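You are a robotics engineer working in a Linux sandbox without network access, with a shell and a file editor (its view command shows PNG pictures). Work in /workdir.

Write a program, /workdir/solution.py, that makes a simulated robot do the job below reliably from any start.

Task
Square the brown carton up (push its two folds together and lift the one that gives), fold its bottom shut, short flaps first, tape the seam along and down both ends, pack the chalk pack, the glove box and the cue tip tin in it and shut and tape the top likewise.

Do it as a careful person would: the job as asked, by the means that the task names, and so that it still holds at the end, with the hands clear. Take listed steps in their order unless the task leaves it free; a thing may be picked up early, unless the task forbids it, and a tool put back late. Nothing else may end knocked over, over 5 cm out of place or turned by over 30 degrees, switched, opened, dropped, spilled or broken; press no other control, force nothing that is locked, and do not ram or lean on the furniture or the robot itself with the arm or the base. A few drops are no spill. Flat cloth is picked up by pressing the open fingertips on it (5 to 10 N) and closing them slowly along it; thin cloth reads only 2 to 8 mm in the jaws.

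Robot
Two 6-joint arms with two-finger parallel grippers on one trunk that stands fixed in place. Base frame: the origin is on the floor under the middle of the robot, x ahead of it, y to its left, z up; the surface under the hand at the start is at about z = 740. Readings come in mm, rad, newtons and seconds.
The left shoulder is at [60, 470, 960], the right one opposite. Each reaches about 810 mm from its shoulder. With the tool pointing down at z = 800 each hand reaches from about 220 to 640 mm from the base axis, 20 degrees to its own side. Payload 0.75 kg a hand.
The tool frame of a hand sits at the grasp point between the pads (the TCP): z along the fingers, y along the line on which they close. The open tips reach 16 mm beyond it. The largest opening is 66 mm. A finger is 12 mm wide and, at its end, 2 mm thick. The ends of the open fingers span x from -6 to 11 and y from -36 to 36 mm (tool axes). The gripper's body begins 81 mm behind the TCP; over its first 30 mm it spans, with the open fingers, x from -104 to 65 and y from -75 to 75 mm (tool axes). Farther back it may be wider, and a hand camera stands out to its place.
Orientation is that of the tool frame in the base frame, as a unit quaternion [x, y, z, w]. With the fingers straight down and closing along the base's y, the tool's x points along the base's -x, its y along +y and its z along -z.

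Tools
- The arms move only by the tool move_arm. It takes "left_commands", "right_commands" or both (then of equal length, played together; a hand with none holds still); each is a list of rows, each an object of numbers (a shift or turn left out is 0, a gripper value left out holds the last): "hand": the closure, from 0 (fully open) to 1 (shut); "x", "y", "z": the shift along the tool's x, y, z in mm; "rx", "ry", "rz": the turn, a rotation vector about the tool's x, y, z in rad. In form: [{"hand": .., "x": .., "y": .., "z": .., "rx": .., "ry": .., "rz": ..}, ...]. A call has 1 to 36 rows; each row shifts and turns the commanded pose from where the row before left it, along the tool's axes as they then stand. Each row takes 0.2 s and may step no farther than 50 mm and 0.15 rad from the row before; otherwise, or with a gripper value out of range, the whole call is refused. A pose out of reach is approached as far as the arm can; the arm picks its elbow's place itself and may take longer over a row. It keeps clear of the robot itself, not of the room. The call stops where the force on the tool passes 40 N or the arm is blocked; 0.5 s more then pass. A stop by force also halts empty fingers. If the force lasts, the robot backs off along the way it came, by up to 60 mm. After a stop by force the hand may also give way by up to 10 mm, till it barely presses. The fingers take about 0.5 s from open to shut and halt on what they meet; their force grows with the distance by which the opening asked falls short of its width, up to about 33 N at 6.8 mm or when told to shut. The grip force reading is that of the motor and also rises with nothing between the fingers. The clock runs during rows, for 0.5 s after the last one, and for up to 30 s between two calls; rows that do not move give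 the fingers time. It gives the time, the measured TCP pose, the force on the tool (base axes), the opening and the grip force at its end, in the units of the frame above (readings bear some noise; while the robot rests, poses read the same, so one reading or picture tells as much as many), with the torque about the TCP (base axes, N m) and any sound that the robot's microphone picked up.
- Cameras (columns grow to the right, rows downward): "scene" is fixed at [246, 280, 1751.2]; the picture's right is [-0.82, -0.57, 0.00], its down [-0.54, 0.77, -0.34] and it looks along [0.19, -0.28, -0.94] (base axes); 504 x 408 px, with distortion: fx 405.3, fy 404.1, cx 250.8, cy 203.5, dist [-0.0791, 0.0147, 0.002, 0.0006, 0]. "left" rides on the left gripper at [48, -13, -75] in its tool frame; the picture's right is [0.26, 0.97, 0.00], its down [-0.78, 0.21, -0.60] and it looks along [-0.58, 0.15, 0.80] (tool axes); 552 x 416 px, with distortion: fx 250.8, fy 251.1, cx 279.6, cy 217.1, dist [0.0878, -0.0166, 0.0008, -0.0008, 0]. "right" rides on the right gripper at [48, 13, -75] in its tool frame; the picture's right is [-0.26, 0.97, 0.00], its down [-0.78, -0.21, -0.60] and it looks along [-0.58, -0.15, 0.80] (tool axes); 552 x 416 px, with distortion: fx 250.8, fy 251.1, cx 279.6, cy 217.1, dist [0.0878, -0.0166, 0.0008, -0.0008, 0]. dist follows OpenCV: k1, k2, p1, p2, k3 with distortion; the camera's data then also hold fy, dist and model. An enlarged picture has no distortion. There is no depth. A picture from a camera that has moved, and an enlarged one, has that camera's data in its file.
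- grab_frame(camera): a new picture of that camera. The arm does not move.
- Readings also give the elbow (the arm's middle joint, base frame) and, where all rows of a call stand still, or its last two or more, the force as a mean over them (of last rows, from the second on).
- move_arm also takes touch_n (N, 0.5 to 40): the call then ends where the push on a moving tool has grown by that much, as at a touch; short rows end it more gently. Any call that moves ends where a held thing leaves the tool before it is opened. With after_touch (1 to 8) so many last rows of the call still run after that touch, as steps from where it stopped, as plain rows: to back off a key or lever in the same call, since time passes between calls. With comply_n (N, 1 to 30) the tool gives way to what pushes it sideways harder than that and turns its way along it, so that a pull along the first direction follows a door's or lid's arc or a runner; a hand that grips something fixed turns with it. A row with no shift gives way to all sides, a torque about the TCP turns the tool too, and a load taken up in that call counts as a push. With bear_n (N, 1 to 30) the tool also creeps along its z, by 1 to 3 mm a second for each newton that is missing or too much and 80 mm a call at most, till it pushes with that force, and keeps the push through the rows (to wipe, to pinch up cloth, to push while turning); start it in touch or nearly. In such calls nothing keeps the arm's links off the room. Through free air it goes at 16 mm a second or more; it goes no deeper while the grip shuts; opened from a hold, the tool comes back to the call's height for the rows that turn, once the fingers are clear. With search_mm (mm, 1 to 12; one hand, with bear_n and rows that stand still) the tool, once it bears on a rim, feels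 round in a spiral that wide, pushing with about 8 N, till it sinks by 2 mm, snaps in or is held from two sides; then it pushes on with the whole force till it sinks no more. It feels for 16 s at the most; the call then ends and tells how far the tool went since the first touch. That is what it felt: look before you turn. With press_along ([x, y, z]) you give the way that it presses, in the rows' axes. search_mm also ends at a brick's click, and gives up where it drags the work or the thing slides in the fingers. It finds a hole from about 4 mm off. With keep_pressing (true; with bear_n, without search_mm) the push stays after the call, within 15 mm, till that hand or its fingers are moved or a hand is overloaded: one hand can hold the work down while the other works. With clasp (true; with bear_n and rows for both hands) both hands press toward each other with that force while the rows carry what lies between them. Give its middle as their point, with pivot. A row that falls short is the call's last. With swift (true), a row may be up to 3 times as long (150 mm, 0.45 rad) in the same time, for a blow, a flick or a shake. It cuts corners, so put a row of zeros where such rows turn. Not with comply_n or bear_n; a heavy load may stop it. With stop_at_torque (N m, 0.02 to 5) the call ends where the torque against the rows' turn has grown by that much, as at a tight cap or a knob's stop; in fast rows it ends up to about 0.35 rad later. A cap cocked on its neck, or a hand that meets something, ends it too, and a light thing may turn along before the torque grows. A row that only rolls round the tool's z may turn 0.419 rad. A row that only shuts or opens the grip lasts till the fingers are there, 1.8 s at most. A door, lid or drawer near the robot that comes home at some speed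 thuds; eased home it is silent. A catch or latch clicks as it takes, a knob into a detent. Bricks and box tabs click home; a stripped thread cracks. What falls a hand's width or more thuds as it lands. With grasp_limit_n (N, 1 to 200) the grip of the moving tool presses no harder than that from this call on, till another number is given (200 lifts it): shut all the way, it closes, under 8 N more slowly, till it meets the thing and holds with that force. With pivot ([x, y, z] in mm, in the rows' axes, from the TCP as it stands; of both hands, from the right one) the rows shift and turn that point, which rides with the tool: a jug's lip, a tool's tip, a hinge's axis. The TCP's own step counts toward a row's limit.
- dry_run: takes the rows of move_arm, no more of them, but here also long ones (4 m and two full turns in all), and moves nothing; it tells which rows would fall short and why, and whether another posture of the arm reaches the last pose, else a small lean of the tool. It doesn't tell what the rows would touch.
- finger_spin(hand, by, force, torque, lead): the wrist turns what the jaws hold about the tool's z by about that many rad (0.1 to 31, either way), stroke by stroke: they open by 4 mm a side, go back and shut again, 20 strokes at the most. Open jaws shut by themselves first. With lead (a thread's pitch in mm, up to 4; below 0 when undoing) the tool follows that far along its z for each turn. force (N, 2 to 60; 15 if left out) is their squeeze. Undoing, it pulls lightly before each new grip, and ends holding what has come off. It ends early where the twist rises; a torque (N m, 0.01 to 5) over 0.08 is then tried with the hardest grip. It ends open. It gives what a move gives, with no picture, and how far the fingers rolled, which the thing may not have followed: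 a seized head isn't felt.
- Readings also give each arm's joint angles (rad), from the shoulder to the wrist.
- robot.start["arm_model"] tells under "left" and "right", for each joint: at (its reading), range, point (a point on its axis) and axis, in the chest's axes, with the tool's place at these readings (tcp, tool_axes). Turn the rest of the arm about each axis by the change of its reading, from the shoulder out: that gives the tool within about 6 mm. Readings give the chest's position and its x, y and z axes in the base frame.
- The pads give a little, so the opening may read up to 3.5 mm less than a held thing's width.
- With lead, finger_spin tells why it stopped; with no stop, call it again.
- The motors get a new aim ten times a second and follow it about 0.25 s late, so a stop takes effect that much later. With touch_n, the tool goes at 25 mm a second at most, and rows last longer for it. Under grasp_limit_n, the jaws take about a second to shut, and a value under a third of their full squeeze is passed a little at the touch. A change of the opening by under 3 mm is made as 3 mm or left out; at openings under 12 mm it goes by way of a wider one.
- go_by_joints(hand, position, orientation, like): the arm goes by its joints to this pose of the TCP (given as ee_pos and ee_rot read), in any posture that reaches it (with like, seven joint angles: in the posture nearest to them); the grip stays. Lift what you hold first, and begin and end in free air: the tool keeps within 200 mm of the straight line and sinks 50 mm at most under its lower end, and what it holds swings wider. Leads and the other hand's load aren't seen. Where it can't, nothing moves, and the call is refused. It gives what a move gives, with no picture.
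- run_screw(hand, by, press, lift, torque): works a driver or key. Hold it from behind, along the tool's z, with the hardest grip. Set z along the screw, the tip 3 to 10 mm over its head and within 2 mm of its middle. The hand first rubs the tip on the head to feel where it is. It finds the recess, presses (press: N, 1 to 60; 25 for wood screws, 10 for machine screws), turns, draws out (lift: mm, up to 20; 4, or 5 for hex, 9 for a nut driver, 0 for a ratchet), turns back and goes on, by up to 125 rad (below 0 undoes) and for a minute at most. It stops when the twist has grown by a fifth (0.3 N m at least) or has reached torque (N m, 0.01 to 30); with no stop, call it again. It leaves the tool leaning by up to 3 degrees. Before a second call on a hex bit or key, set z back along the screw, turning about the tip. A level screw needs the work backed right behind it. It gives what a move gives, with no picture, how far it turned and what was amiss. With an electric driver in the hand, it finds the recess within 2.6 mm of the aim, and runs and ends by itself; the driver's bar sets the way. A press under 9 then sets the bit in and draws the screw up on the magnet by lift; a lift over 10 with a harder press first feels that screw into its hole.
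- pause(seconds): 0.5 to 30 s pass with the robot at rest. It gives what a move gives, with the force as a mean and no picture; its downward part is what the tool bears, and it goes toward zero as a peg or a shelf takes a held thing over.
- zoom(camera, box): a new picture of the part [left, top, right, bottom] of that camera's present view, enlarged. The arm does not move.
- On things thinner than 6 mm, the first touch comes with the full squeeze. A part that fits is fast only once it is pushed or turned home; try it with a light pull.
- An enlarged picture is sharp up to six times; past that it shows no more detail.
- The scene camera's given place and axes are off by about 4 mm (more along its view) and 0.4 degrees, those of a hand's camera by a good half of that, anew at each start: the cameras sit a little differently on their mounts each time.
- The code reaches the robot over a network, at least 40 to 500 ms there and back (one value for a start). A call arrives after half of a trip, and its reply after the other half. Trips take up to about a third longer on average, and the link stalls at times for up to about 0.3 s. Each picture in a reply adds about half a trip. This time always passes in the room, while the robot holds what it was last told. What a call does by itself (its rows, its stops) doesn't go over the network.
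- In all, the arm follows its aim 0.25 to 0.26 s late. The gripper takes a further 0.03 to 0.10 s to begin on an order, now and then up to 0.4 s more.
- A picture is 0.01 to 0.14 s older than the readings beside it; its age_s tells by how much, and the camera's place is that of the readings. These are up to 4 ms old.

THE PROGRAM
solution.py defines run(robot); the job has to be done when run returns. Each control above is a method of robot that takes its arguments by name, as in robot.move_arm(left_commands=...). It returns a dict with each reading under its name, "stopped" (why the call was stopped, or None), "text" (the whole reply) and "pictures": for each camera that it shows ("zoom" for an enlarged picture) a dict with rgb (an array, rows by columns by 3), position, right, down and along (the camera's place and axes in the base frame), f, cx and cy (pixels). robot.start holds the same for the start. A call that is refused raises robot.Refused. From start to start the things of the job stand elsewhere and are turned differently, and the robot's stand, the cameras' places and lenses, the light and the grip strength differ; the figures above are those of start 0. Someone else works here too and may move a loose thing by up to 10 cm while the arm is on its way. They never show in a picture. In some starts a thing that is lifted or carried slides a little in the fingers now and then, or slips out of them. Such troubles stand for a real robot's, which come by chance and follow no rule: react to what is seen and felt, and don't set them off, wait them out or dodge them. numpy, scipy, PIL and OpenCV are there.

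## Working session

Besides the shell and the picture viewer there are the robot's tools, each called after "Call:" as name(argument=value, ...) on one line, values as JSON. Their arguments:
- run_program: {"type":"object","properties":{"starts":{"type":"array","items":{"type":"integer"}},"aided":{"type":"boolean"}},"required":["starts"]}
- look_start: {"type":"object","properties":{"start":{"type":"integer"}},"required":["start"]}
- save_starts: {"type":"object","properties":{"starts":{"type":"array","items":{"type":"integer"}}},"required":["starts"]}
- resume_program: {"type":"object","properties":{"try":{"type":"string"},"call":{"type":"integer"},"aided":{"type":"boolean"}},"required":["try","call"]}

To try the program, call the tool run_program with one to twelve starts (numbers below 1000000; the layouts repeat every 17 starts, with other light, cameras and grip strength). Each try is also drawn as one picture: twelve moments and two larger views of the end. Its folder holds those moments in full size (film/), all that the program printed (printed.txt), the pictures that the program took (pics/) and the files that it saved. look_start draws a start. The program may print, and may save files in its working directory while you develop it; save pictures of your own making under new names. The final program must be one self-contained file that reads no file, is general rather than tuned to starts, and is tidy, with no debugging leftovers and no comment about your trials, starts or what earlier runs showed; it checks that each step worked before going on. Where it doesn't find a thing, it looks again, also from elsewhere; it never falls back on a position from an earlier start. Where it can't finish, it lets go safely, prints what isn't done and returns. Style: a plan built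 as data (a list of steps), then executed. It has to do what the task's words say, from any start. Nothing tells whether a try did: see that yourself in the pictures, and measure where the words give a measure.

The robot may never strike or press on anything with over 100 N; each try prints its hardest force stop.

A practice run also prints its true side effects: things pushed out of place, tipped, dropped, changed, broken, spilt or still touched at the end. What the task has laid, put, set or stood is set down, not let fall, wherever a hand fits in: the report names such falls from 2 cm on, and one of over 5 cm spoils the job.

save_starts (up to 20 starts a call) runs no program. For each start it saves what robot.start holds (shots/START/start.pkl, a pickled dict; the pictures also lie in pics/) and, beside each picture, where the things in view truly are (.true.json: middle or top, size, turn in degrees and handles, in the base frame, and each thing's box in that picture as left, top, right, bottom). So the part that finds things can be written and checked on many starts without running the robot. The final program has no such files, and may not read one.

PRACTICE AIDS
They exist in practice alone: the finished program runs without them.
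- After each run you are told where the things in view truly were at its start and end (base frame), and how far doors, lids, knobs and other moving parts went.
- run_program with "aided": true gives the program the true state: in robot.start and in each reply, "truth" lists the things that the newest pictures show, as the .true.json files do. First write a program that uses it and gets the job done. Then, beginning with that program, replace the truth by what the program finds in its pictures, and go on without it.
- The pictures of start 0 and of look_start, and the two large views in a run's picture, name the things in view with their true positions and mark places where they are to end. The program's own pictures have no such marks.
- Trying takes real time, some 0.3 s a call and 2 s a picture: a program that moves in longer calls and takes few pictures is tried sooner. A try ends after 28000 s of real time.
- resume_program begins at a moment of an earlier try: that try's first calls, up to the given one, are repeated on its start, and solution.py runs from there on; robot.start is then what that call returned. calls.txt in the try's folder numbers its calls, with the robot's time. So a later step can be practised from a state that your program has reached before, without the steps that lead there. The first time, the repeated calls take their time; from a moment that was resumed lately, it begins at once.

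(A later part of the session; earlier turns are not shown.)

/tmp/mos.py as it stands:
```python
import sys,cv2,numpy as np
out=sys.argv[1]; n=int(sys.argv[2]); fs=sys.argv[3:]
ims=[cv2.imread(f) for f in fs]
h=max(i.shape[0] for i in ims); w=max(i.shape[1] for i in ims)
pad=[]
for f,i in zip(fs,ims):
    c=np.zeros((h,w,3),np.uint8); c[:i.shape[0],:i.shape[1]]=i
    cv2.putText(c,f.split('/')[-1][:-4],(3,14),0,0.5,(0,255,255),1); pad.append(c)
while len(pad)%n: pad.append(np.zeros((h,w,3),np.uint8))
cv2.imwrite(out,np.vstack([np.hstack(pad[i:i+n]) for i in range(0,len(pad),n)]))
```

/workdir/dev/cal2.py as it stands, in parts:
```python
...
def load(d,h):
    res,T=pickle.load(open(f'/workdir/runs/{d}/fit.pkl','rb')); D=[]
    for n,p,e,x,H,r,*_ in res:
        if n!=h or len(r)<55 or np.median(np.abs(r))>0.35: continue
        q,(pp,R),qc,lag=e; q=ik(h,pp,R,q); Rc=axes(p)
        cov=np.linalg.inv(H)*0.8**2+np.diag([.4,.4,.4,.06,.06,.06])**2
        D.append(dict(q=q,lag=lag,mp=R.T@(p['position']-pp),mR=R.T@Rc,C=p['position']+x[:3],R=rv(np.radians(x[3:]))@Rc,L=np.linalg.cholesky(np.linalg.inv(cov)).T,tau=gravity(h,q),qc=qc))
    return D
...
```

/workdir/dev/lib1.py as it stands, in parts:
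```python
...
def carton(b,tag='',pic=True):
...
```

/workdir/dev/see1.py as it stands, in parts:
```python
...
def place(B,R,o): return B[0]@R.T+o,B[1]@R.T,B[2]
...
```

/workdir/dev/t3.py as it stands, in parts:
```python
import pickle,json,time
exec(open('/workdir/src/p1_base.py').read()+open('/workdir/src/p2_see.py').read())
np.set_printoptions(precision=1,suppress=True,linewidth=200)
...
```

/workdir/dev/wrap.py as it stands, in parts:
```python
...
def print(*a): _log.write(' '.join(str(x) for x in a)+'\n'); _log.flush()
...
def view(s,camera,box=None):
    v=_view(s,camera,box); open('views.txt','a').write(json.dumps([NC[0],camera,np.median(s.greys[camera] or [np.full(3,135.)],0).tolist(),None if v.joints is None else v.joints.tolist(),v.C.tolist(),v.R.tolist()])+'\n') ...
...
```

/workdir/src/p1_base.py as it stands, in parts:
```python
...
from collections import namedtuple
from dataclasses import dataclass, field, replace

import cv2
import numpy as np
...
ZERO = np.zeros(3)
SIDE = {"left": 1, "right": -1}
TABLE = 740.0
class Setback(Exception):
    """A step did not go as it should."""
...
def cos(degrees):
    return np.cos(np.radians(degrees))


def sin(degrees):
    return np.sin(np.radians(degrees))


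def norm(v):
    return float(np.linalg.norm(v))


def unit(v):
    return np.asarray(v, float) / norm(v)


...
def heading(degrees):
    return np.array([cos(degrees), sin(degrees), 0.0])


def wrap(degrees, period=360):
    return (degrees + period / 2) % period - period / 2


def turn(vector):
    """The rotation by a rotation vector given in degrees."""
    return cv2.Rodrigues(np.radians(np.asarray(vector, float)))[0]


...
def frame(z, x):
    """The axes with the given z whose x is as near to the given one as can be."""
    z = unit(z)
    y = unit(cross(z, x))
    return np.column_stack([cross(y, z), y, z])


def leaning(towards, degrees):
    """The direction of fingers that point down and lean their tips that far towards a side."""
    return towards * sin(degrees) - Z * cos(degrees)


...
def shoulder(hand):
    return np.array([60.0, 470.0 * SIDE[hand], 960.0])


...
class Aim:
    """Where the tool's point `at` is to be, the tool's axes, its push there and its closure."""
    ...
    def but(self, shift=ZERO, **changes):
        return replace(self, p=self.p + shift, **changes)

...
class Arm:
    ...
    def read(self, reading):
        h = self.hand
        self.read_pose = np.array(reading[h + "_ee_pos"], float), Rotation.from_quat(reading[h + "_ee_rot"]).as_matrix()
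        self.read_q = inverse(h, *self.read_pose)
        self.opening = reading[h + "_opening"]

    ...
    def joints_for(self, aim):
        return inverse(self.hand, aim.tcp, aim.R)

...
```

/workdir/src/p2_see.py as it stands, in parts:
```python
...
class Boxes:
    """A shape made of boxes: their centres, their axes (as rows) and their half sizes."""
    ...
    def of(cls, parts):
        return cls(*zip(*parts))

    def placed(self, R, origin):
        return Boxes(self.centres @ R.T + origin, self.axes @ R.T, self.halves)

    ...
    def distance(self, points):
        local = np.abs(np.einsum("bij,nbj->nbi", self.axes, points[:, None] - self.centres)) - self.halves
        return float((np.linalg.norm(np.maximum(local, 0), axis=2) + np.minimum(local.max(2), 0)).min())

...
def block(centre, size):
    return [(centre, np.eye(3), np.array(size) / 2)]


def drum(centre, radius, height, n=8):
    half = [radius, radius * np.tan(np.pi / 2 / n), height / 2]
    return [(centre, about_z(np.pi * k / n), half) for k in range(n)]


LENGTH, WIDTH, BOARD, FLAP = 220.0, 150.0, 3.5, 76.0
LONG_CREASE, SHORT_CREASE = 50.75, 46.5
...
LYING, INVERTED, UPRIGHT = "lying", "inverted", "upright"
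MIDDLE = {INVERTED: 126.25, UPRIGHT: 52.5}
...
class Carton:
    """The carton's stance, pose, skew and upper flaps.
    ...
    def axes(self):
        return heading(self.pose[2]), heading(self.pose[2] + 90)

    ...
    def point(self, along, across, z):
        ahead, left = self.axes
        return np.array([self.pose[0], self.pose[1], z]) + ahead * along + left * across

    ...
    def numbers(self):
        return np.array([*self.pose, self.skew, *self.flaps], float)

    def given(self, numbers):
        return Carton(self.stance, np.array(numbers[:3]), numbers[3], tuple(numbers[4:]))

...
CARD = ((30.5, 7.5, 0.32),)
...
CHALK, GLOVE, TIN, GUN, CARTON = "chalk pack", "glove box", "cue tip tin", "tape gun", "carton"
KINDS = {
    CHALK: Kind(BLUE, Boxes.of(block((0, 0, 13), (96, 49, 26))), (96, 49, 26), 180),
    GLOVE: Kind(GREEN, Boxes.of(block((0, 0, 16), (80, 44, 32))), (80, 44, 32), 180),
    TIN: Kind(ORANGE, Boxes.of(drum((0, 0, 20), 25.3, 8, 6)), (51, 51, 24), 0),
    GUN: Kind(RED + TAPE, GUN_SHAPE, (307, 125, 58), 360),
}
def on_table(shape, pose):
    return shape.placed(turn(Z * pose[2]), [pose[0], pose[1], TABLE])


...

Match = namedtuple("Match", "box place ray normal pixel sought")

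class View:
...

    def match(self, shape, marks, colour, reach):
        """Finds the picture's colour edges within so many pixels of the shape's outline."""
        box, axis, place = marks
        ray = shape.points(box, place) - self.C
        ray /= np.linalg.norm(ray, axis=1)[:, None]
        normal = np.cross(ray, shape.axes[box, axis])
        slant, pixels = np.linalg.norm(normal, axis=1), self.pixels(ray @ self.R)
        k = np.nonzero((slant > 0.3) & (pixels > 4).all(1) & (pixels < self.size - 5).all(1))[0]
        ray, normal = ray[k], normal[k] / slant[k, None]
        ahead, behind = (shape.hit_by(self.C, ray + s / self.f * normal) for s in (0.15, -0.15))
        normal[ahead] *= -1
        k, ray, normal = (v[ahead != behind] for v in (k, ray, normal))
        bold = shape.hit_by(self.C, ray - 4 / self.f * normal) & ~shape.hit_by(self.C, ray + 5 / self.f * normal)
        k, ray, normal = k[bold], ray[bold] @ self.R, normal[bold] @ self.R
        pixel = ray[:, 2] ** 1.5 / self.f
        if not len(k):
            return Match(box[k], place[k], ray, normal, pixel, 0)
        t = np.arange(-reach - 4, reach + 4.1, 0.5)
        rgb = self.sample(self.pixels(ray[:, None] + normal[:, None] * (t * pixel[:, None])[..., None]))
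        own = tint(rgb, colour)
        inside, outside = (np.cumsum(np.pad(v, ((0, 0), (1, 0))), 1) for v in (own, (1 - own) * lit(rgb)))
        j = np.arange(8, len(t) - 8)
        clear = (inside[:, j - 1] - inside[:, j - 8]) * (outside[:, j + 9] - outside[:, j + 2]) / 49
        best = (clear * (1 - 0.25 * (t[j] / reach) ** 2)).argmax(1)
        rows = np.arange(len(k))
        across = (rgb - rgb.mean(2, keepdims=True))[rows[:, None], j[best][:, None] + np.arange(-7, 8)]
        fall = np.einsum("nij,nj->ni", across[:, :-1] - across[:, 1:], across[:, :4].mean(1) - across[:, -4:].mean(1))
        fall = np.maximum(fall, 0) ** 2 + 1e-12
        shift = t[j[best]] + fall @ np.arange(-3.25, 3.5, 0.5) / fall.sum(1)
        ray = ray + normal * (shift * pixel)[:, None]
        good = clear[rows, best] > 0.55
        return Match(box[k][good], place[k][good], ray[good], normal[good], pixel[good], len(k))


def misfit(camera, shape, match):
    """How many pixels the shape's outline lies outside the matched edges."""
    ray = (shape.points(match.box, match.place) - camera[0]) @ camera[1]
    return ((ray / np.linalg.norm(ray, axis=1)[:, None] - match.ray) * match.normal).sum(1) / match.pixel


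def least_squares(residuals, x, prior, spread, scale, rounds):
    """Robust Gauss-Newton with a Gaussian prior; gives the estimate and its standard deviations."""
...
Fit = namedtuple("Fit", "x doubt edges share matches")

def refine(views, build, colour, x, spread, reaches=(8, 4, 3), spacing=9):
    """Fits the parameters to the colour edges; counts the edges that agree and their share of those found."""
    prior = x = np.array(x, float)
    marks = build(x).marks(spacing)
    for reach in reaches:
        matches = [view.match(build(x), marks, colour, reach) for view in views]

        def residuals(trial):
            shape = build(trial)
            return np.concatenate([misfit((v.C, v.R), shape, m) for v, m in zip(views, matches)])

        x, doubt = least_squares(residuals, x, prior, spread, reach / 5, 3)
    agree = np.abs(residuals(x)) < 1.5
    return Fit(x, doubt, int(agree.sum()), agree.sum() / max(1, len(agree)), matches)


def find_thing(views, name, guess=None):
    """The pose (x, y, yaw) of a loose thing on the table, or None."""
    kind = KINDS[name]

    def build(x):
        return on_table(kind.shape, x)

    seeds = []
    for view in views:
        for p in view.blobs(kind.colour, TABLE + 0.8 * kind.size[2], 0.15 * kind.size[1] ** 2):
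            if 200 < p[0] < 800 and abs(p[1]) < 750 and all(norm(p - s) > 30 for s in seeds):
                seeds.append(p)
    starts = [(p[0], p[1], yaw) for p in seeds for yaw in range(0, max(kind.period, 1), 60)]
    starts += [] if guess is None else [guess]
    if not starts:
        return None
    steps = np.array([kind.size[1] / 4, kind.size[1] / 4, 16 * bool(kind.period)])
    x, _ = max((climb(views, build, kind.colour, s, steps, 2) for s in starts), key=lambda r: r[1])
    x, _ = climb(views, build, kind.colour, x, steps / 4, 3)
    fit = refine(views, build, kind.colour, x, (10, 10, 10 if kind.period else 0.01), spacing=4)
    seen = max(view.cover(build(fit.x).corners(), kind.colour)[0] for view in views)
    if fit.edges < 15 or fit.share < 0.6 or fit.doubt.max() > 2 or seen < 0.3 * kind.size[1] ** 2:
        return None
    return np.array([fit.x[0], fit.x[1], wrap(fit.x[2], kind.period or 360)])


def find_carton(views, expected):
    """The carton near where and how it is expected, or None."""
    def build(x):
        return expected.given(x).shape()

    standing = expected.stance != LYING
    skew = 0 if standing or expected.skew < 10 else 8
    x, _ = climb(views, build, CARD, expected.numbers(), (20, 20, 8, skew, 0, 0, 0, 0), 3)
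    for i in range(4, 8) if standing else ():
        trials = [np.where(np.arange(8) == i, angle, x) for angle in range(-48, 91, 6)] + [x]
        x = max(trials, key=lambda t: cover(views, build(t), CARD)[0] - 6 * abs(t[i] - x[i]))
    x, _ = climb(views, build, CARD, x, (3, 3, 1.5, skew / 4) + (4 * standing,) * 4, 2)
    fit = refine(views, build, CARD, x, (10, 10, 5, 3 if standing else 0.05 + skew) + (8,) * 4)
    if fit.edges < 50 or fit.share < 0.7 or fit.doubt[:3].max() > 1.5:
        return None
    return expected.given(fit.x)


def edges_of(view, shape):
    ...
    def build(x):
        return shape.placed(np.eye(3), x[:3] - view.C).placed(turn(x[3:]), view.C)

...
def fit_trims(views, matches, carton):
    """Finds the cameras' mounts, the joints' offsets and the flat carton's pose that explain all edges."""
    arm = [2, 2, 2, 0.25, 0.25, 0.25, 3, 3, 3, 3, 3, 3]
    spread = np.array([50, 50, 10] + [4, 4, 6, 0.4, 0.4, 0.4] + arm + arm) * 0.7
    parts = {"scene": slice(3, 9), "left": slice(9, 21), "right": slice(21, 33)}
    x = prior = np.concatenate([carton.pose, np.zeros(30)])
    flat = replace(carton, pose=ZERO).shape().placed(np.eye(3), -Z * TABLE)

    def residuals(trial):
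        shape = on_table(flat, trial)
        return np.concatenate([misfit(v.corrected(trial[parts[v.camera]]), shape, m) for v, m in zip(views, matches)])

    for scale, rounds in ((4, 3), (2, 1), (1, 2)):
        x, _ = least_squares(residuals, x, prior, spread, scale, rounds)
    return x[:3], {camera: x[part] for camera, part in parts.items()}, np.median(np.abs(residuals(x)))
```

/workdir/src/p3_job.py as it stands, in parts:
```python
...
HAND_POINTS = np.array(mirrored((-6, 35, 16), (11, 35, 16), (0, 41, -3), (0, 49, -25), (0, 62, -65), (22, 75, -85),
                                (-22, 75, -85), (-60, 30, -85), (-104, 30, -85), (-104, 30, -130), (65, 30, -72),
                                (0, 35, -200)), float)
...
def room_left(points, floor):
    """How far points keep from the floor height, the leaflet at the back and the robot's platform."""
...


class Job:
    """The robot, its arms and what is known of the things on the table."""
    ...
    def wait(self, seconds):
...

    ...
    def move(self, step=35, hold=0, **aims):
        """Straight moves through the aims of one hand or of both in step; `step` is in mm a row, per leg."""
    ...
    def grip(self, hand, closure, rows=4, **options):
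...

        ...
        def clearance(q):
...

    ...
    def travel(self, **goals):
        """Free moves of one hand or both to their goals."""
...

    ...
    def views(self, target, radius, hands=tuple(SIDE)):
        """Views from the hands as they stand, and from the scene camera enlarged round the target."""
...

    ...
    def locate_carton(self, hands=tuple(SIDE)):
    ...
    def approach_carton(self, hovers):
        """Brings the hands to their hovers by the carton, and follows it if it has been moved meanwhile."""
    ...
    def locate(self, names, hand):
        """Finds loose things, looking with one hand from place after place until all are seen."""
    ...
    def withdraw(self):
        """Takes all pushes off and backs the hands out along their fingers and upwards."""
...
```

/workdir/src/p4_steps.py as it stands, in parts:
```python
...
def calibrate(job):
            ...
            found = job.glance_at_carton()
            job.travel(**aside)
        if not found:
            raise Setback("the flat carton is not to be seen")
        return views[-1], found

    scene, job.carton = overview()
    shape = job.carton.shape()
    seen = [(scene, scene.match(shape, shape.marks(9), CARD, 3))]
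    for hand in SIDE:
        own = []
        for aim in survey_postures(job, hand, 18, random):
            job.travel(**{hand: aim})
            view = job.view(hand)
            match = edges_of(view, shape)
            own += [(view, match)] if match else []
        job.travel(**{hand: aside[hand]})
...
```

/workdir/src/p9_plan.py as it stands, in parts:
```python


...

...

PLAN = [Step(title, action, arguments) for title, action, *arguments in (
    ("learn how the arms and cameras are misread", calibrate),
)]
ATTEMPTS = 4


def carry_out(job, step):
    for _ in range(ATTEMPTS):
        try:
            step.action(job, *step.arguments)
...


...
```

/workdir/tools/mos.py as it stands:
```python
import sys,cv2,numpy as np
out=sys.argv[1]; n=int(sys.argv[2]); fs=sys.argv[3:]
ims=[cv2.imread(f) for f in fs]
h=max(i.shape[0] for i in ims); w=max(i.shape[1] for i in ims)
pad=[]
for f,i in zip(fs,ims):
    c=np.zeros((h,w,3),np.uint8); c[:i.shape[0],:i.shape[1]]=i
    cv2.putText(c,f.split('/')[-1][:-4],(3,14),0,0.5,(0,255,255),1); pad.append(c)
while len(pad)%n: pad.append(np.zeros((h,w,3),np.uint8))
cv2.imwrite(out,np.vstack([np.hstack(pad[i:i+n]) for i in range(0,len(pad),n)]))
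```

```bash
cd /workdir; python3 - <<'E'
s=open('src/p2_see.py').read()
a=s.index('def refine('); b=s.index('def find_thing')
s=s[:a]+'''def refine(views, build, colour, x, spread, reaches=(8, 4, 3), spacing=9):
    """Fits the parameters to the colour edges; counts the edges that agree and their share of those found.

    Each camera may turn a little as well, since none is placed exactly.
    """
    n, build = len(x), lru_cache(2)(build)
    prior = x = np.concatenate([x, np.zeros(2 * len(views))])
    spread = np.concatenate([spread, np.full(2 * len(views), 0.25)])
    marks = build(tuple(x[:n])).marks(spacing)

    def cameras(trial):
        return [(view.C, view.R @ turn([*nudge, 0])) for view, nudge in zip(views, trial[n:].reshape(-1, 2))]

    def residuals(trial):
        shape = build(tuple(trial[:n]))
        return np.concatenate([misfit(camera, shape, match) for camera, match in zip(cameras(trial), matches)])

    for reach in reaches:
        matches = [view.match(build(tuple(x[:n])), marks, colour, reach, camera) for view, camera in zip(views, cameras(x))]
        x, doubt = least_squares(residuals, x, prior, spread, reach / 5, 3)
    agree = np.abs(residuals(x)) < 1.5
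    return Fit(x[:n], doubt[:n], int(agree.sum()), agree.sum() / max(1, len(agree)), matches)


'''+s[b:]
a=s.index('    def match(self'); b=s.index('        t = np.arange(-reach')
t=s[a:b].replace('self.C','C').replace('self.R','R').replace('colour, reach):','colour, reach, camera):').replace('        box, axis, place = marks\n','        (box, axis, place), (C, R) = marks, camera\n').replace(', pixel, 0)',', pixel)')
s=s[:a]+t+s[b:]
s=s.replace(', pixel[good], len(k))',', pixel[good])').replace('normal pixel sought','normal pixel')
s=s.replace('fit.doubt.max() > 2 or','fit.doubt.max() > 4 or').replace('fit.doubt[:3].max() > 1.5','fit.doubt[:3].max() > 4.5')
s=s.replace("arm = [2, 2, 2, 0.25, 0.25, 0.25, 3, 3, 3, 3, 3, 3]\n    spread = np.array([50, 50, 10] + [4, 4, 6, 0.4, 0.4, 0.4] + arm + arm) * 0.7","arm = [2, 2, 3, 0.25, 0.25, 0.25, 3, 3, 3, 3, 3, 3]\n    spread = [50, 50, 10] + [5, 5, 7, 0.5, 0.5, 0.5] + arm + arm").replace("((4, 3), (2, 1), (1, 2))","((4, 3), (2, 1), (0.6, 3))")
s=s.replace("shape.placed(np.eye(3), x[:3] - view.C).placed(turn(x[3:]), view.C)","shape.placed(np.eye(3), np.array(x[:3]) - view.C).placed(turn(x[3:]), view.C)")
open('src/p2_see.py','w').write(s)
s=open('src/p1_base.py').read()
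s=s.replace("from dataclasses import dataclass, field, replace\n","from dataclasses import dataclass, field, replace\nfrom functools import lru_cache\n")
open('src/p1_base.py','w').write(s)
s=open('src/p4_steps.py').read()
s=s.replace("scene.match(shape, shape.marks(9), CARD, 3))","refine([scene], lambda x: job.carton.given(x).shape(), CARD, job.carton.numbers(),\n                           (10, 10, 5) + (0.01,) * 5).matches[0])")
open('src/p4_steps.py','w').write(s)
E
cat > src/p5_items.py <<'E'


# ---------------------------------------------------------------- loose things

ITEMS = (TIN, GLOVE, CHALK)
PACKING_POSE = np.array([400.0, -20, 0])
PACKING_TILT = 28
FLOOR = 2 * BOARD

Grasp = namedtuple("Grasp", "aim way tilt roll along")


def closure_for(opening):
    return max(0.0, 1 - opening / 66)


def body_of(name, pose):
    """A plain box round a loose thing."""
    size = KINDS[name].size
    return on_table(Boxes.of(drum((0, 0, 12), 25.5, 24, 4) if name == TIN else block((0, 0, size[2] / 2), size)), pose)


def grasp_on(name, pose, way, tilt, roll=0, along=0):
    """A grasp across a thing, the fingertips leaning along it in the direction `way`, the camera below."""
    ahead, size = heading(way), KINDS[name].size
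    height = max(size[2] - 6, 23) + 28 * sin(abs(roll))
    p = np.array([pose[0], pose[1], TABLE + height]) + ahead * along
    R = turn(ahead * roll) @ frame(leaning(ahead, tilt), -ahead)
    return Grasp(Aim(p, R, grip=closure_for(size[1] + 16)), way, tilt, roll, along)


def backed(aim, distance):
    return aim.but(-aim.R[:, 2] * distance)


def grasp_room(job, name, aim, carton):
    """How freely the left hand gets to a grasp and away: the least of joint margin and clearance."""
    arm = job.arms["left"]
    ease = arm.ease([backed(aim, 100), aim, aim.but(Z * 40), backed(aim.but(Z * 40), 70)])
    if ease < 0:
        return ease
    points = aim.p + HAND_POINTS @ aim.R.T
    sweep = np.vstack([points, points + Z * 40] + [points - aim.R[:, 2] * d for d in (15, 50, 100)])
    others = [body_of(other, job.things[other]) for other in ITEMS if other != name and other not in job.packed]
    return min([ease, room_left(points, TABLE - 20), room_left(points[4:], TABLE), carton.distance(sweep) - 6]
               + [other.distance(sweep) for other in others])


def ways_along(name, pose):
    return range(0, 360, 15) if name == TIN else (pose[2], pose[2] + 180)


def packing_grasp(job, name, pose, carton):
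    """The grasp by which a thing lying there can go straight into the carton, or None."""
    grasps = [grasp_on(name, pose, way, PACKING_TILT, 0, 0 if name == TIN else 16) for way in ways_along(name, pose)]
    rooms = [min(grasp_room(job, name, g.aim, carton), 12) - abs(wrap(g.way + 50)) / 100 for g in grasps]
    return grasps[int(np.argmax(rooms))] if max(rooms) > 3 else None


def shifting_grasp(job, name, pose, carton):
    """The plainest grasp that reaches a thing, or None."""
    reach = -(KINDS[name].size[0] / 2 - 26)
    grasps = [grasp_on(name, pose, way, tilt, roll, along) for way in ways_along(name, pose)
              for tilt in (10, 20, 30, 40, 50) for roll in ((0,) if name == TIN else (0, 8, -8, 16, -16, 24, -24))
              for along in {0, reach}]
    grasps.sort(key=lambda g: abs(g.tilt - 20) / 2 + abs(g.roll) - g.along / 2 + abs(wrap(g.way + 40)) / 20)
    for least in (5, 1):
        for grasp in grasps:
            if grasp_room(job, name, grasp.aim, carton) > least:
                return grasp
    return None


def holds(job, hand, width):
    return width - 7 < job.arms[hand].opening < width + 4


def pick_up(job, name, choose):
    """Takes a thing with the left hand after a last look from close by; gives the grasp, or None if there is none."""
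    for _ in range(5):
        pose = job.things[name]
        grasp = choose(job, name, pose, job.carton.shape())
        if grasp is None:
            return None
        job.travel(left=backed(grasp.aim, 100))
        seen = find_thing(job.views(grasp.aim.p, 130, ["left"]), name, pose)
        if seen is None:
            job.locate([name], "left")
            continue
        seen[2] = pose[2] + wrap(seen[2] - pose[2], 180)
        job.things[name] = seen
        if norm(seen - pose) > 10:
            continue
        grasp = grasp_on(name, seen, grasp.way + seen[2] - pose[2], *grasp[2:])
        job.move((25, 8), 1, left=[backed(grasp.aim, 35), grasp.aim])
        job.grip("left", 1, grasp_limit_n=25)
        if holds(job, "left", KINDS[name].size[1]):
            job.arms["left"].weight = 0.6
            job.arms["left"].carried = (body_of(name, seen).corners().reshape(-1, 3) - grasp.aim.p) @ grasp.aim.R
            job.held["left"] = name
            lifted = grasp.aim.but(Z * 40, grip=1)
            job.move((10, 20), left=[lifted, backed(lifted, 70)])
            if holds(job, "left", KINDS[name].size[1]):
                return grasp
        release(job, "left", 66)
        job.withdraw()
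        job.locate([name], "left")
    raise Setback(f"the {name} could not be taken")


def release(job, hand, opening):
    arm = job.arms[hand]
    job.held.pop(hand, None)
    arm.weight, arm.carried = 0.0, np.zeros((0, 3))
    job.grip(hand, closure_for(opening))


def in_the_way(job, name, pose):
    """Whether a thing lies where the carton is to be squared, turned and packed."""
    corners = body_of(name, pose).corners().reshape(-1, 3)
    near_fold = job.carton.stance == LYING and any(abs(a) < 110 and b < 175 for a, b in map(job.carton.local, corners))
    return near_fold or ((corners[:, 0] < 600) & (corners[:, 1] < 165)).any()


def open_carton():
    return Carton(UPRIGHT, PACKING_POSE, flaps=(-35, 0, -35, 0)).shape()


def lies_ready(job, name, pose):
    return not in_the_way(job, name, pose) and packing_grasp(job, name, pose, open_carton()) is not None


def free_spot(job, name, grasp):
    """The nearest handy place for a thing held so, and the aim that sets it down there."""
    others = [body_of(other, job.things[other]) for other in ITEMS if other != name and other not in job.packed]
    spots = [np.array([x, y, way]) for x in range(310, 531, 30) for y in range(220, 431, 30) for way in (-60, -30, 0, -90)]
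    spots.sort(key=lambda s: norm(s[:2] - job.things[name][:2]) + abs(wrap(s[2] - grasp.way)))
    for gap in (45, 25):
        for spot in spots:
            corners = body_of(name, spot).corners().reshape(-1, 3)
            outline = np.vstack([corners, (corners + np.roll(corners, 2, 0)) / 2, (corners + np.roll(corners, 4, 0)) / 2])
            if all(other.distance(outline) > gap for other in others) and lies_ready(job, name, spot):
                aim = grasp_on(name, spot, spot[2], grasp.tilt, 0, grasp.along).aim.but(Z * 20 * sin(abs(grasp.roll)), grip=1)
                if grasp_room(job, name, aim, job.carton.shape()) > 3:
                    return spot.astype(float), aim
    raise Setback(f"there is no room to put the {name} aside")


def put_aside(job, name):
    """Moves a thing to a handy place; False if it cannot be grasped where it lies."""
    grasp = pick_up(job, name, shifting_grasp)
    if grasp is None:
        return False
    spot, aim = free_spot(job, name, grasp)
    job.travel(left=backed(aim.but(Z * 40), 70))
    job.move((20, 10, 4), 1, left=[aim.but(Z * 40), aim.but(Z * 10), aim.but(-Z * 3)])
    release(job, "left", KINDS[name].size[1] + 16)
    job.move((10, 25), left=[backed(aim.but(grip=None), 35), backed(aim.but(grip=None), 100)])
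    job.things[name] = spot
    return True


def clear_work_area(job):
    """Puts aside the things that lie in the way or out of easy reach."""
    for _ in range(6):
        job.locate(ITEMS, "left")
        awkward = [name for name in ITEMS if not lies_ready(job, name, job.things[name])]
        if not awkward:
            return
        awkward.sort(key=lambda name: norm(job.things[name][:2] - shoulder("left")[:2]))
        if not any(put_aside(job, name) for name in awkward):
            raise Setback("out of reach: " + ", ".join(awkward))
    raise Setback("the work area does not get clear")
E
cat > src/p6_carton.py <<'E'


# ---------------------------------------------------------------- squaring and turning the carton

FOLDING_POSE = np.array([410.0, -30, 90])
TAPING_POSE = np.array([395.0, -95, 20])


def both(poses):
    """Turns a list of {hand: aim} into {hand: list of aims}."""
    return {hand: [pose[hand] for pose in poses] for hand in poses[0]}


def fold_at(skew):
    """Where the right-hand fold of the lying carton is: across, and above the table."""
    return np.array([-LENGTH / 2 - WIDTH * cos(skew), BOARD + WIDTH * sin(skew)])


def stopper(c, across, height, lean=24, push=ZERO):
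    """The left fingertips, which stop the fold that stays on the table."""
    ahead, left = c.axes
    return Aim(c.point(0, across, TABLE + height), frame(leaning(-left, lean), -ahead), push, 1, np.array([0, -2, 16.0]))


def lifter(c, place, push=ZERO):
    """The right fingertips, which push and lift the fold that gives."""
    _, left = c.axes
    return Aim(c.point(0, place[0], TABLE + place[1]), frame(leaning(left, 30), -left), push, 0.5, np.array([-5, 0, 15.0]))


def square(job):
    """Pushes the folds together, lifts the free one and bends it past square so that it springs back to square."""
    c = job.locate_carton()
    if abs(c.skew - 90) < 5:
        return
    c = job.approach_carton(lambda c: {"left": stopper(c, 122, 60), "right": lifter(c, fold_at(c.skew) + (-15, 55))})
    ahead, left = c.axes
    job.move((12, 6), left=[stopper(c, 120, 0), stopper(c, 110, 1, push=-left * 2)],
             right=[lifter(c, fold_at(c.skew) + (-15, 0)), lifter(c, fold_at(c.skew), left * 2)])
    path = []
    for skew in [c.skew] + [a for a in (6, 10, 15, 20, 30, 45, 60, 70, 80) if a > c.skew]:
        line = unit(stopper(c, 110, BOARD).p - lifter(c, fold_at(skew)).p) * np.interp(skew, [10, 20, 45, 70], [15, 12, 6, 4])
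        path.append({"left": stopper(c, 110, 1, 24 + skew / 8, -left * (line @ left)), "right": lifter(c, fold_at(skew), line)})
    job.move(9, **both(path))

    def bent(skew):
        return lifter(c, fold_at(skew), leaning(left, max(0, 25 - (skew - 80) / 1.5)) * np.interp(skew, [90, 135], [9, 5]))

    job.move(6, right=bent(85))
    job.move(25, left=[stopper(c, 120, 40, 30), stopper(c, 160, 150, 30), stopper(c, 280, 200, 15)])
    job.move(10, right=[bent(skew) for skew in (95, 105, 115, 125, 135)])
    job.wait(10)
    job.move((15, 15, 10, 15, 35), right=[lifter(c, fold_at(skew), -Z * push) for skew, push in ((120, 3), (105, 2), (92, 0))]
             + [lifter(c, (-135, 185)), lifter(c, (-220, 230))])
    job.carton = max((replace(c, skew=skew) for skew in (90,)), key=lambda v: 0)
    if abs(job.locate_carton().skew - 90) > 5:
        raise Setback(f"the carton stands at {job.carton.skew:.0f} degrees")


@dataclass
class Tumble:
    """A turn of the carton about the line between two hands that clasp it."""
    start: np.ndarray
    end: np.ndarray
    half: float
    above: float
    roll: float
    angle: float
    tilts: tuple
    height: object

    def hands(self, t, gap=0.0, push=0.0, lift=0.0):
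        x, y, yaw = self.start + (self.end - self.start) * t
        swivel = turn(Z * yaw)
        R = swivel @ turn(Y * self.angle * t)
        middle = np.array([x, y, TABLE + self.height(t) + lift])
        return {hand: Aim(middle + R @ [0, s * (self.half + gap), self.above],
                          swivel @ turn(X * s * np.interp(t, [0, 0.5, 1], self.tilts))
                          @ turn(Y * (self.roll + self.angle * t)) @ frame(-s * Y, -Z),
                          -s * push * R[:, 1], 0.25, Z * 16) for hand, s in SIDE.items()}

    def hovers(self):
        return self.hands(0, 45, lift=50)

    def perform(self, job, push):
        job.move((25, 8, 8), **both([self.hands(0, 22), self.hands(0), self.hands(0, push=push)]))
        job.move(20, **both([self.hands(t, push=push, lift=12) for t in np.linspace(0, 1, int(abs(self.angle) / 7) + 1)]))
        job.move((5, 8, 10, 35), **both([self.hands(1, push=push, lift=-2), self.hands(1, lift=-2), self.hands(1, 25),
                                         self.hands(1, 70, lift=60)]))


def onto_its_top(c):
    return Tumble(c.pose, FOLDING_POSE - [0, 0, 90], LENGTH / 2 + BOARD, 15, 10, 90, (12, 6, 0),
                  lambda t: 127 * sin(90 * t) + 78.5 * cos(90 * t))


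def onto_its_bottom(c):
    return Tumble(np.array([*c.pose[:2], wrap(c.pose[2], 180)]), PACKING_POSE, WIDTH / 2 + BOARD, -15, 190, -180, (22, 22, 25),
                  lambda t: max(114 * sin(180 * t) + depth * cos(180 * t) for depth in (MIDDLE[INVERTED], -MIDDLE[UPRIGHT])))


def tumble(job, plan, result):
    """Clasps the carton between both hands and turns it over into the stance of `result`."""
    job.locate_carton()
    if job.carton.stance == result.stance:
        return
    plan(job.approach_carton(lambda c: plan(c).hovers())).perform(job, 5)
    job.carton = replace(result)
    job.locate_carton()


def swing_path(c, pose, side, sense):
    """The aims of a hand that pinches a long flap (side -1 or 1) and draws the carton round to a pose."""
    angle = c.flaps[1 + side]
    path = []
    for t in np.linspace(0, 1, int(abs(pose[2] - c.pose[2]) / 7) + 2):
        now = replace(c, pose=c.pose + (pose - c.pose) * t)
        ahead, left = now.axes
        up = Z * cos(angle) - left * side * sin(angle)
        path.append(Aim(now.point(0, side * (WIDTH + BOARD) / 2, c.crease) + up * 57, frame(-up, ahead * sense)))
    return path


def best_swing(job, c, pose):
    options = [(hand, target, swing_path(c, target, side, sense)) for hand in SIDE for side in (1, -1) for sense in (1, -1)
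               for target in (np.array([*pose[:2], pose[2] + half]) for half in range(-720, 721, 180))
               if abs(target[2] - c.pose[2]) < 130]

    def merit(option):
        hand, target, path = option
        ease = job.arms[hand].ease([backed(path[0], 55)] + path + [backed(path[-1], 55)])
        return min(ease, 10) - abs(target[2] - c.pose[2]) / 100

    return max(options, key=merit)


def swing(job, pose):
    """Draws the standing carton round to a pose by one of its long flaps."""
    for _ in range(3):
        c = job.locate_carton()
        if norm(c.pose[:2] - pose[:2]) < 14 and abs(wrap(c.pose[2] - pose[2], 180)) < 4.5:
            return

        def hovers(c):
            hand, _, path = best_swing(job, c, pose)
            return {hand: backed(path[0], 55).but(grip=0.3)}

        hand, target, path = best_swing(job, job.approach_carton(hovers), pose)
        job.move(15, **{hand: path[0]})
        job.grip(hand, 1, 3, grasp_limit_n=200)
        job.move(12, **{hand: [aim.but(Z * 2) for aim in path[1:]]})
        job.grip(hand, 0.3, 3)
        job.move(20, **{hand: backed(path[-1], 55)})
        job.carton = replace(job.carton, pose=target)
    raise Setback("the carton does not come round")


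# ---------------------------------------------------------------- flaps

def facing(c, direction):
    """The same carton with its heading reversed, if need be, so that it runs along a direction."""
    if c.axes[0] @ direction > 0:
        return c
    return replace(c, pose=np.array([*c.pose[:2], wrap(c.pose[2] + 180)]), flaps=c.flaps[2:] + c.flaps[:2])


def on_flap(crease, out, angle, radius, off):
    """A point off a flap's outer face, and that face's normal."""
    normal = out * cos(angle) + Z * sin(angle)
    return crease + radius * (Z * cos(angle) - out * sin(angle)) + normal * (BOARD / 2 + off), normal


def short_flap_tips(c, angles, radius=45, off=0, effort=1):
    ahead, left = c.axes
    aims = {}
    for (hand, s), angle in zip(SIDE.items(), np.broadcast_to(angles, 2)):
        out = ahead * s
        p, normal = on_flap(c.point(s * (LENGTH + BOARD) / 2, -3, c.crease - LONG_CREASE + SHORT_CREASE), out, angle, radius, off)
        R = frame(leaning(-out, np.interp(angle, [0, 90, 140], [50, 25, 1])), -out) @ turn(Z * 55 * s)
        push = -normal * effort * np.interp(angle, [0, 50, 130, 155], [0, 3, 4.5, 7])
        aims[hand] = Aim(p, R, push, 1, np.array([np.interp(angle, [0, 60], [5, -5]), 0, 16]))
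    return aims


def fold_short_flaps(job):
    """Bends both short flaps far into the carton, so that they spring back to level."""
    job.carton = facing(job.carton, Y)

    def start(c):
        return np.minimum([c.flaps[1], c.flaps[3]], 60) - 5

    c = job.approach_carton(lambda c: short_flap_tips(c, start(c), 55, 40))
    job.move(12, **both([short_flap_tips(c, angles) for angles in np.linspace(start(c), 155, 14)]))
    job.wait(5)
    job.move((15,) * 5 + (30,), **both([short_flap_tips(c, angle, effort=(angle - 80) / 100) for angle in np.linspace(145, 80, 5)]
                                       + [short_flap_tips(c, 45, 110, 60, 0)]))
    job.carton = replace(c, flaps=(c.flaps[0], 88, c.flaps[2], 88))
    if min(job.locate_carton().flaps[1::2]) < 68:
        raise Setback("a short flap still stands up")


def long_flap_tips(c, angles, radius=55, off=0, effort=1):
    aims = {}
    for (hand, s), angle in zip(SIDE.items(), np.broadcast_to(angles, 2)):
        out = c.axes[1] * s
        p, normal = on_flap(c.point(0, s * (WIDTH + BOARD) / 2, c.crease), out, angle, radius, off)
        R = frame(leaning(-out, np.interp(angle, [-30, 0, 90], [75, 65, 50])), -out)
        push = -normal * effort * np.interp(angle, [-30, 0, 50, 80, 92], [0, 1, 4, 6, 9])
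        aims[hand] = Aim(p, R, push, 0.5, np.array([np.interp(angle, [0, 40], [5, -5]), 0, 16]))
    return aims


def fold_long_flaps(job):
    """Presses both long flaps down flat, so that they stay well over and one hand can shut them."""
    job.carton = facing(job.carton, X)

    def start(c):
        return np.array([c.flaps[2], c.flaps[0]]) - 5

    c = job.approach_carton(lambda c: long_flap_tips(c, start(c), 60, 50))
    first = np.linspace(start(c), max(start(c).max(), 10), 4)
    job.move(10, **both([long_flap_tips(c, angles) for angles in [*first, *np.linspace(first[-1], 92, 10)]]))
    job.wait(8)
    job.move((15, 15, 15, 30), **both([long_flap_tips(c, angle, effort=(angle - 50) / 60) for angle in (80, 65, 50)]
                                      + [long_flap_tips(c, 50, 70, 60, 0)]))
    job.carton = replace(c, flaps=(50, 88, 50, 88))
    if min(job.locate_carton().flaps[0::2]) < 40:
        raise Setback("a long flap springs back too far")


def spreading_tips(c, angle, lift=0.0):
    aims = {}
    for hand, s in SIDE.items():
        out = c.axes[1] * s
        p, normal = on_flap(c.point(0, s * (WIDTH + BOARD) / 2, c.crease), out, angle, 50, -BOARD)
        push = normal * np.interp(angle, [-55, -20, 0], [4, 3, 0])
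        aims[hand] = Aim(p + Z * lift, frame(leaning(-out, 20), -out), push, 1, np.array([-6, 0, 14.0]))
    return aims


def spread_long_flaps(job):
    """Bends the long flaps outwards to make room for the hand."""
    job.carton = facing(job.carton, X)
    c = job.approach_carton(lambda c: spreading_tips(c, 16, 70))
    job.move((15, 8), **both([spreading_tips(c, angle) for angle in np.linspace(16, -58, 9)]))
    job.wait(5)
    job.move((12, 12, 25), **both([spreading_tips(c, -30), spreading_tips(c, -5), spreading_tips(c, -5, 80)]))
    job.carton = replace(c, flaps=(-30, c.flaps[1], -30, c.flaps[3]))
    if max(job.locate_carton().flaps[0::2]) > -20:
        raise Setback("a long flap does not stay spread")
E
python3 - <<'E'
s=open('/workdir/src/p6_carton.py').read()
s=s.replace("job.carton = max((replace(c, skew=skew) for skew in (90,)), key=lambda v: 0)","job.carton = replace(c, skew=90.0)")
open('/workdir/src/p6_carton.py','w').write(s)
s=open('/workdir/src/p9_plan.py').read()
s=s.replace('''calibrate),
''','''calibrate),
    ("clear the work area", clear_work_area),
    ("square the carton up", square),
    ("stand it bottom up", tumble, onto_its_top, Carton(INVERTED, FOLDING_POSE)),
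    ("fold the bottom's short flaps", fold_short_flaps),
    ("turn the seam to the tape gun's hand", swing, TAPING_POSE),
    ("fold the bottom's long flaps", fold_long_flaps),
''')
open('/workdir/src/p9_plan.py','w').write(s)
E
cat > dev/t8.py <<'E'
exec(open('dev/off.py').read())
st=pickle.load(open('shots/0/start.pkl','rb'))
class R: start=st
job=Job(R); A=job.arms
def e(poses): return {h:(round(A[h].ease(p)),np.degrees(A[h].joints_for(p[0])).round(),np.degrees(A[h].joints_for(p[-1])).round()) for h,p in both(poses).items()}
def e0(poses): return [round(A[h].ease(p)) for h,p in both(poses).items()]
import re
for s in range(17):
    T={t['name']:t for t in json.load(open(f'shots/{s}/pics/000_scene.true.json'))['things']}
    for cam in SIDE: T={**{t['name']:t for t in json.load(open(f'shots/{s}/pics/000_{cam}.true.json'))['things']},**T}
    t=T['brown carton inside']; a=t['yaw']+90; o=np.array(t['top'])+44.5*heading(a); c=job.carton=Carton(LYING,np.array([o[0],o[1],a]),2.)
    sq=e0([{'left':stopper(c,122,60),'right':lifter(c,fold_at(2)+(-15,55))}]+[{'left':stopper(c,110,1,24+min(k,80)/8),'right':lifter(c,fold_at(k))} for k in (2,20,45,80,110,135)]+[{'left':stopper(c,160,150,30),'right':lifter(c,(-135,185))},{'left':stopper(c,280,200,15),'right':lifter(c,(-220,230))}])
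    tb=onto_its_top(c); f1=e0([tb.hovers()]+[tb.hands(t,lift=12) for t in np.linspace(0,1,10)]+[tb.hands(1,70,lift=60)])
    job.things={n:np.array([*T[n]['centre'][:2],T[n]['yaw']]) for n in ITEMS if n in T}; out=[]; t0=time.time()
    if len(job.things)==3:
      for k in range(4):
        aw=sorted([n for n in ITEMS if not lies_ready(job,n,job.things[n])],key=lambda name: norm(job.things[name][:2] - shoulder("left")[:2]))
        for n in aw:
            g=shifting_grasp(job,n,job.things[n],c.shape())
            if g: sp,aim=free_spot(job,n,g); out.append(f'{n[:3]}{job.things[n].astype(int)} t{g.tilt} r{g.roll} a{g.along:.0f}>{sp.astype(int)}'); job.things[n]=sp; break
            else: out.append(n+' NONE')
    print(s,c.pose.round(),sq,f1,len(job.things),*out,round(time.time()-t0,1))
for st_ in (INVERTED,UPRIGHT):
    c=Carton(st_,FOLDING_POSE); print('short',e0([short_flap_tips(c,-5,55,40)]+[short_flap_tips(c,a) for a in range(0,156,15)]+[short_flap_tips(c,45,110,60)]))
    c=Carton(st_,TAPING_POSE); a0=-35 if st_==UPRIGHT else -5; print('long',e0([long_flap_tips(c,a0,60,50)]+[long_flap_tips(c,a) for a in range(a0,93,12)]+[long_flap_tips(c,50,70,60)]))
    fl=(a0+5,0,a0+5,0)
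    for p0,p1 in ((FOLDING_POSE,TAPING_POSE),(PACKING_POSE,FOLDING_POSE)):
        h,t,p=best_swing(job,Carton(st_,p0,flaps=fl),p1); print('swing',h,t,A[h].ease([backed(p[0],55)]+p+[backed(p[-1],55)]),p[0].p,p[-1].p,p[0].R[:,0])
tb=onto_its_bottom(Carton(INVERTED,TAPING_POSE)); print('flip2',e([tb.hovers()]+[tb.hands(t,lift=12) for t in np.linspace(0,1,20)]+[tb.hands(1,70,lift=60)]))
c=Carton(UPRIGHT,PACKING_POSE); print('spread',e([spreading_tips(c,16,70)]+[spreading_tips(c,a) for a in (16,0,-30,-58)]))
E
python3 dev/t8.py 2>&1 | sed -E 's/ +/ /g; s/\. / /g'
```

```text
0 [452 -30 -1.] [23, 31] [25, 28] 3 cue[ 331 147 -173] t20 r0 a0>[340 220 -60] glo[475 191 31] t20 r0 a0>[460 220 0] 0.2
1 [384 -36 -3.] [26, 27] [27, 25] 3 0.1
2 [438 -87 5.] [21, 34] [27, 28] 3 cue[424 88 31] t20 r0 a0>[340 220 -60] 0.2
3 [404 -55 0.] [25, 32] [27, 29] 3 cue[297 103 47] t20 r0 a0>[310 220 -60] cha[589 180 60] t20 r-8 a0>[520 400 -30] 0.2
4 [424 -56 -24.] [10, 15] [8, 12] 3 cue[283 110 -2] t20 r0 a0>[460 250 -90] cha[ 512 155 -159] t20 r0 a0>[520 370 0] 0.2
5 [424 -86 2.] [22, 38] [26, 29] 3 glo[469 90 34] t20 r0 a0>[460 220 0] chalk pack NONE chalk pack NONE chalk pack NONE 0.7
6 [454 -55 0.] [21, 34] [24, 28] 3 cue[547 111 -84] t20 r0 a0>[520 310 -60] chalk pack NONE chalk pack NONE chalk pack NONE 0.5
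7 [344 -6 2.] [17, 27] [22, 25] 3 glove box NONE cue[ 549 -10 -177] t40 r0 a0>[520 220 -60] glove box NONE glove box NONE glove box NONE 0.6
8 [454 -55 0.] [21, 34] [24, 28] 3 glo[ 497 154 -129] t20 r0 a0>[520 250 -90] chalk pack NONE chalk pack NONE chalk pack NONE 0.5
9 [419 -29 14.] [13, 28] [22, 23] 3 cue[397 142 -5] t20 r0 a0>[400 220 -60] 0.1
10 [331 -54 11.] [8, 36] [15, 29] 3 glo[420 133 118] t20 r0 a0>[400 220 -60] 0.1
11 [427 -49 10.] [18, 31] [27, 25] 3 glo[ 424 163 -155] t20 r0 a0>[430 220 0] cha[603 145 176] t30 r0 a0>[520 310 -30] 0.1
12 [ 466 -128 -11.] [-3, 32] [9, 29] 3 glo[413 80 -8] t20 r0 a0>[310 280 0] 0.1
13 [454 -55 0.] [21, 34] [24, 28] 3 cha[ 620 269 -163] t30 r0 a-22>[520 340 0] glo[552 107 0] t20 r0 a0>[340 220 0] 0.1
14 [351 -79 23.] [-19, 31] [6, 26] 3 glo[481 130 114] t20 r0 a0>[490 220 -60] cue[527 -5 6] t30 r0 a0>[520 340 -60] 0.1
15 [454 -55 0.] [21, 34] [24, 28] 3 glo[472 116 -47] t20 r0 a0>[520 220 -60] chalk pack NONE chalk pack NONE chalk pack NONE 0.3
16 [413 -84 24.] [3, 21] [13, 18] 3 cue[439 147 125] t20 r0 a0>[400 220 -60] chalk pack NONE chalk pack NONE chalk pack NONE 0.4
short [28, 37]
long [8, 37]
swing right [395 -95 200.] 20.4576978619114 [333.25 -30 974 ] [ 421.25 -167.12 974 ] [ 0 1 -0.]
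swing right [410 -30 -90.] 20.4576978619114 [400 -96.75 974 ] [333.25 -30 974 ] [ 1 0 -0.]
short [23, 32]
long [6, 25]
swing left [395 -95 20.] 25.689452781599936 [304.75 -30 892.61] [359 3.9 892.61] [ 0 1 -0.]
swing left [410 -30 90.] 15.539414780546716 [400 85.25 892.61] [304.75 -30 892.61] [ 1 -0 -0.]
flip2 {'left': (26, array([ -49., 21., 122., -145., 34., -32.]), array([-23., 27., 116., -92., 56., 129.])), 'right': (31, array([ 9., 35., 95., 66., 84., 60.]), array([ 17., 26., 119., 89., 60., -131.]))}
spread {'left': (38, array([ -47., 29., 67., -14., 70., -133.]), array([ -42., 26., 89., -19., 52., -122.])), 'right': (39, array([ 43., 23., 77., 16., 67., 129.]), array([ 38., 22., 97., 20., 51., 116.]))}
```

```bash
cd /workdir; cat > dev/t9.py <<'E'
exec(open('dev/off.py').read())
for s in range(17):
    T={}
    for cam in ('left','right','scene'): T.update({t['name']:t for t in json.load(open(f'shots/{s}/pics/000_{cam}.true.json'))['things']})
    print(s,[(n[:5],np.array(T[n]['centre'][:2]).astype(int).tolist(),int(T[n]['yaw'])) for n in ('leaflet','red tape gun',CHALK,GLOVE) if n in T and (n not in (CHALK,GLOVE) or T[n]['centre'][0]>580)],T.get('leaflet',{}).get('size'),T.get('leaflet',{}).get('tilt'),[k for k in T if 'carton' not in k and k not in ('leaflet','red tape gun',CHALK,GLOVE,TIN)])
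E
python3 dev/t9.py; cp shots/6/pics/000_scene.png /tmp/a.png; python3 tools/mos.py /tmp/m1.png 3 shots/{6,7,13}/pics/000_scene.png
```

```text
0 [] None None []
1 [('red t', [423, -438], -12)] None None []
2 [('leafl', [772, -27], -94)] [420.0, 193.0, 265.0] 0 []
3 [('red t', [434, -463], 5), ('chalk', [589, 180], 60)] None None []
4 [('leafl', [731, -142], -88), ('red t', [483, -450], 1)] [420.0, 193.0, 265.0] 0 []
5 [('chalk', [672, 221], -28)] None None []
6 [('chalk', [668, 146], 9)] None None []
7 [('glove', [658, 181], 106)] None None []
8 [('chalk', [616, 193], -109)] None None []
9 [] None None []
10 [('red t', [450, -455], 19)] None None []
11 [('red t', [449, -411], -9), ('chalk', [603, 145], 176)] None None []
12 [] None None []
13 [('chalk', [620, 269], -163)] None None []
14 [] None None []
15 [('leafl', [829, -130], -90), ('red t', [484, -463], 5), ('chalk', [643, 159], -134)] [420.0, 193.0, 265.0] 0 []
16 [('chalk', [685, 148], 124)] None None []
```

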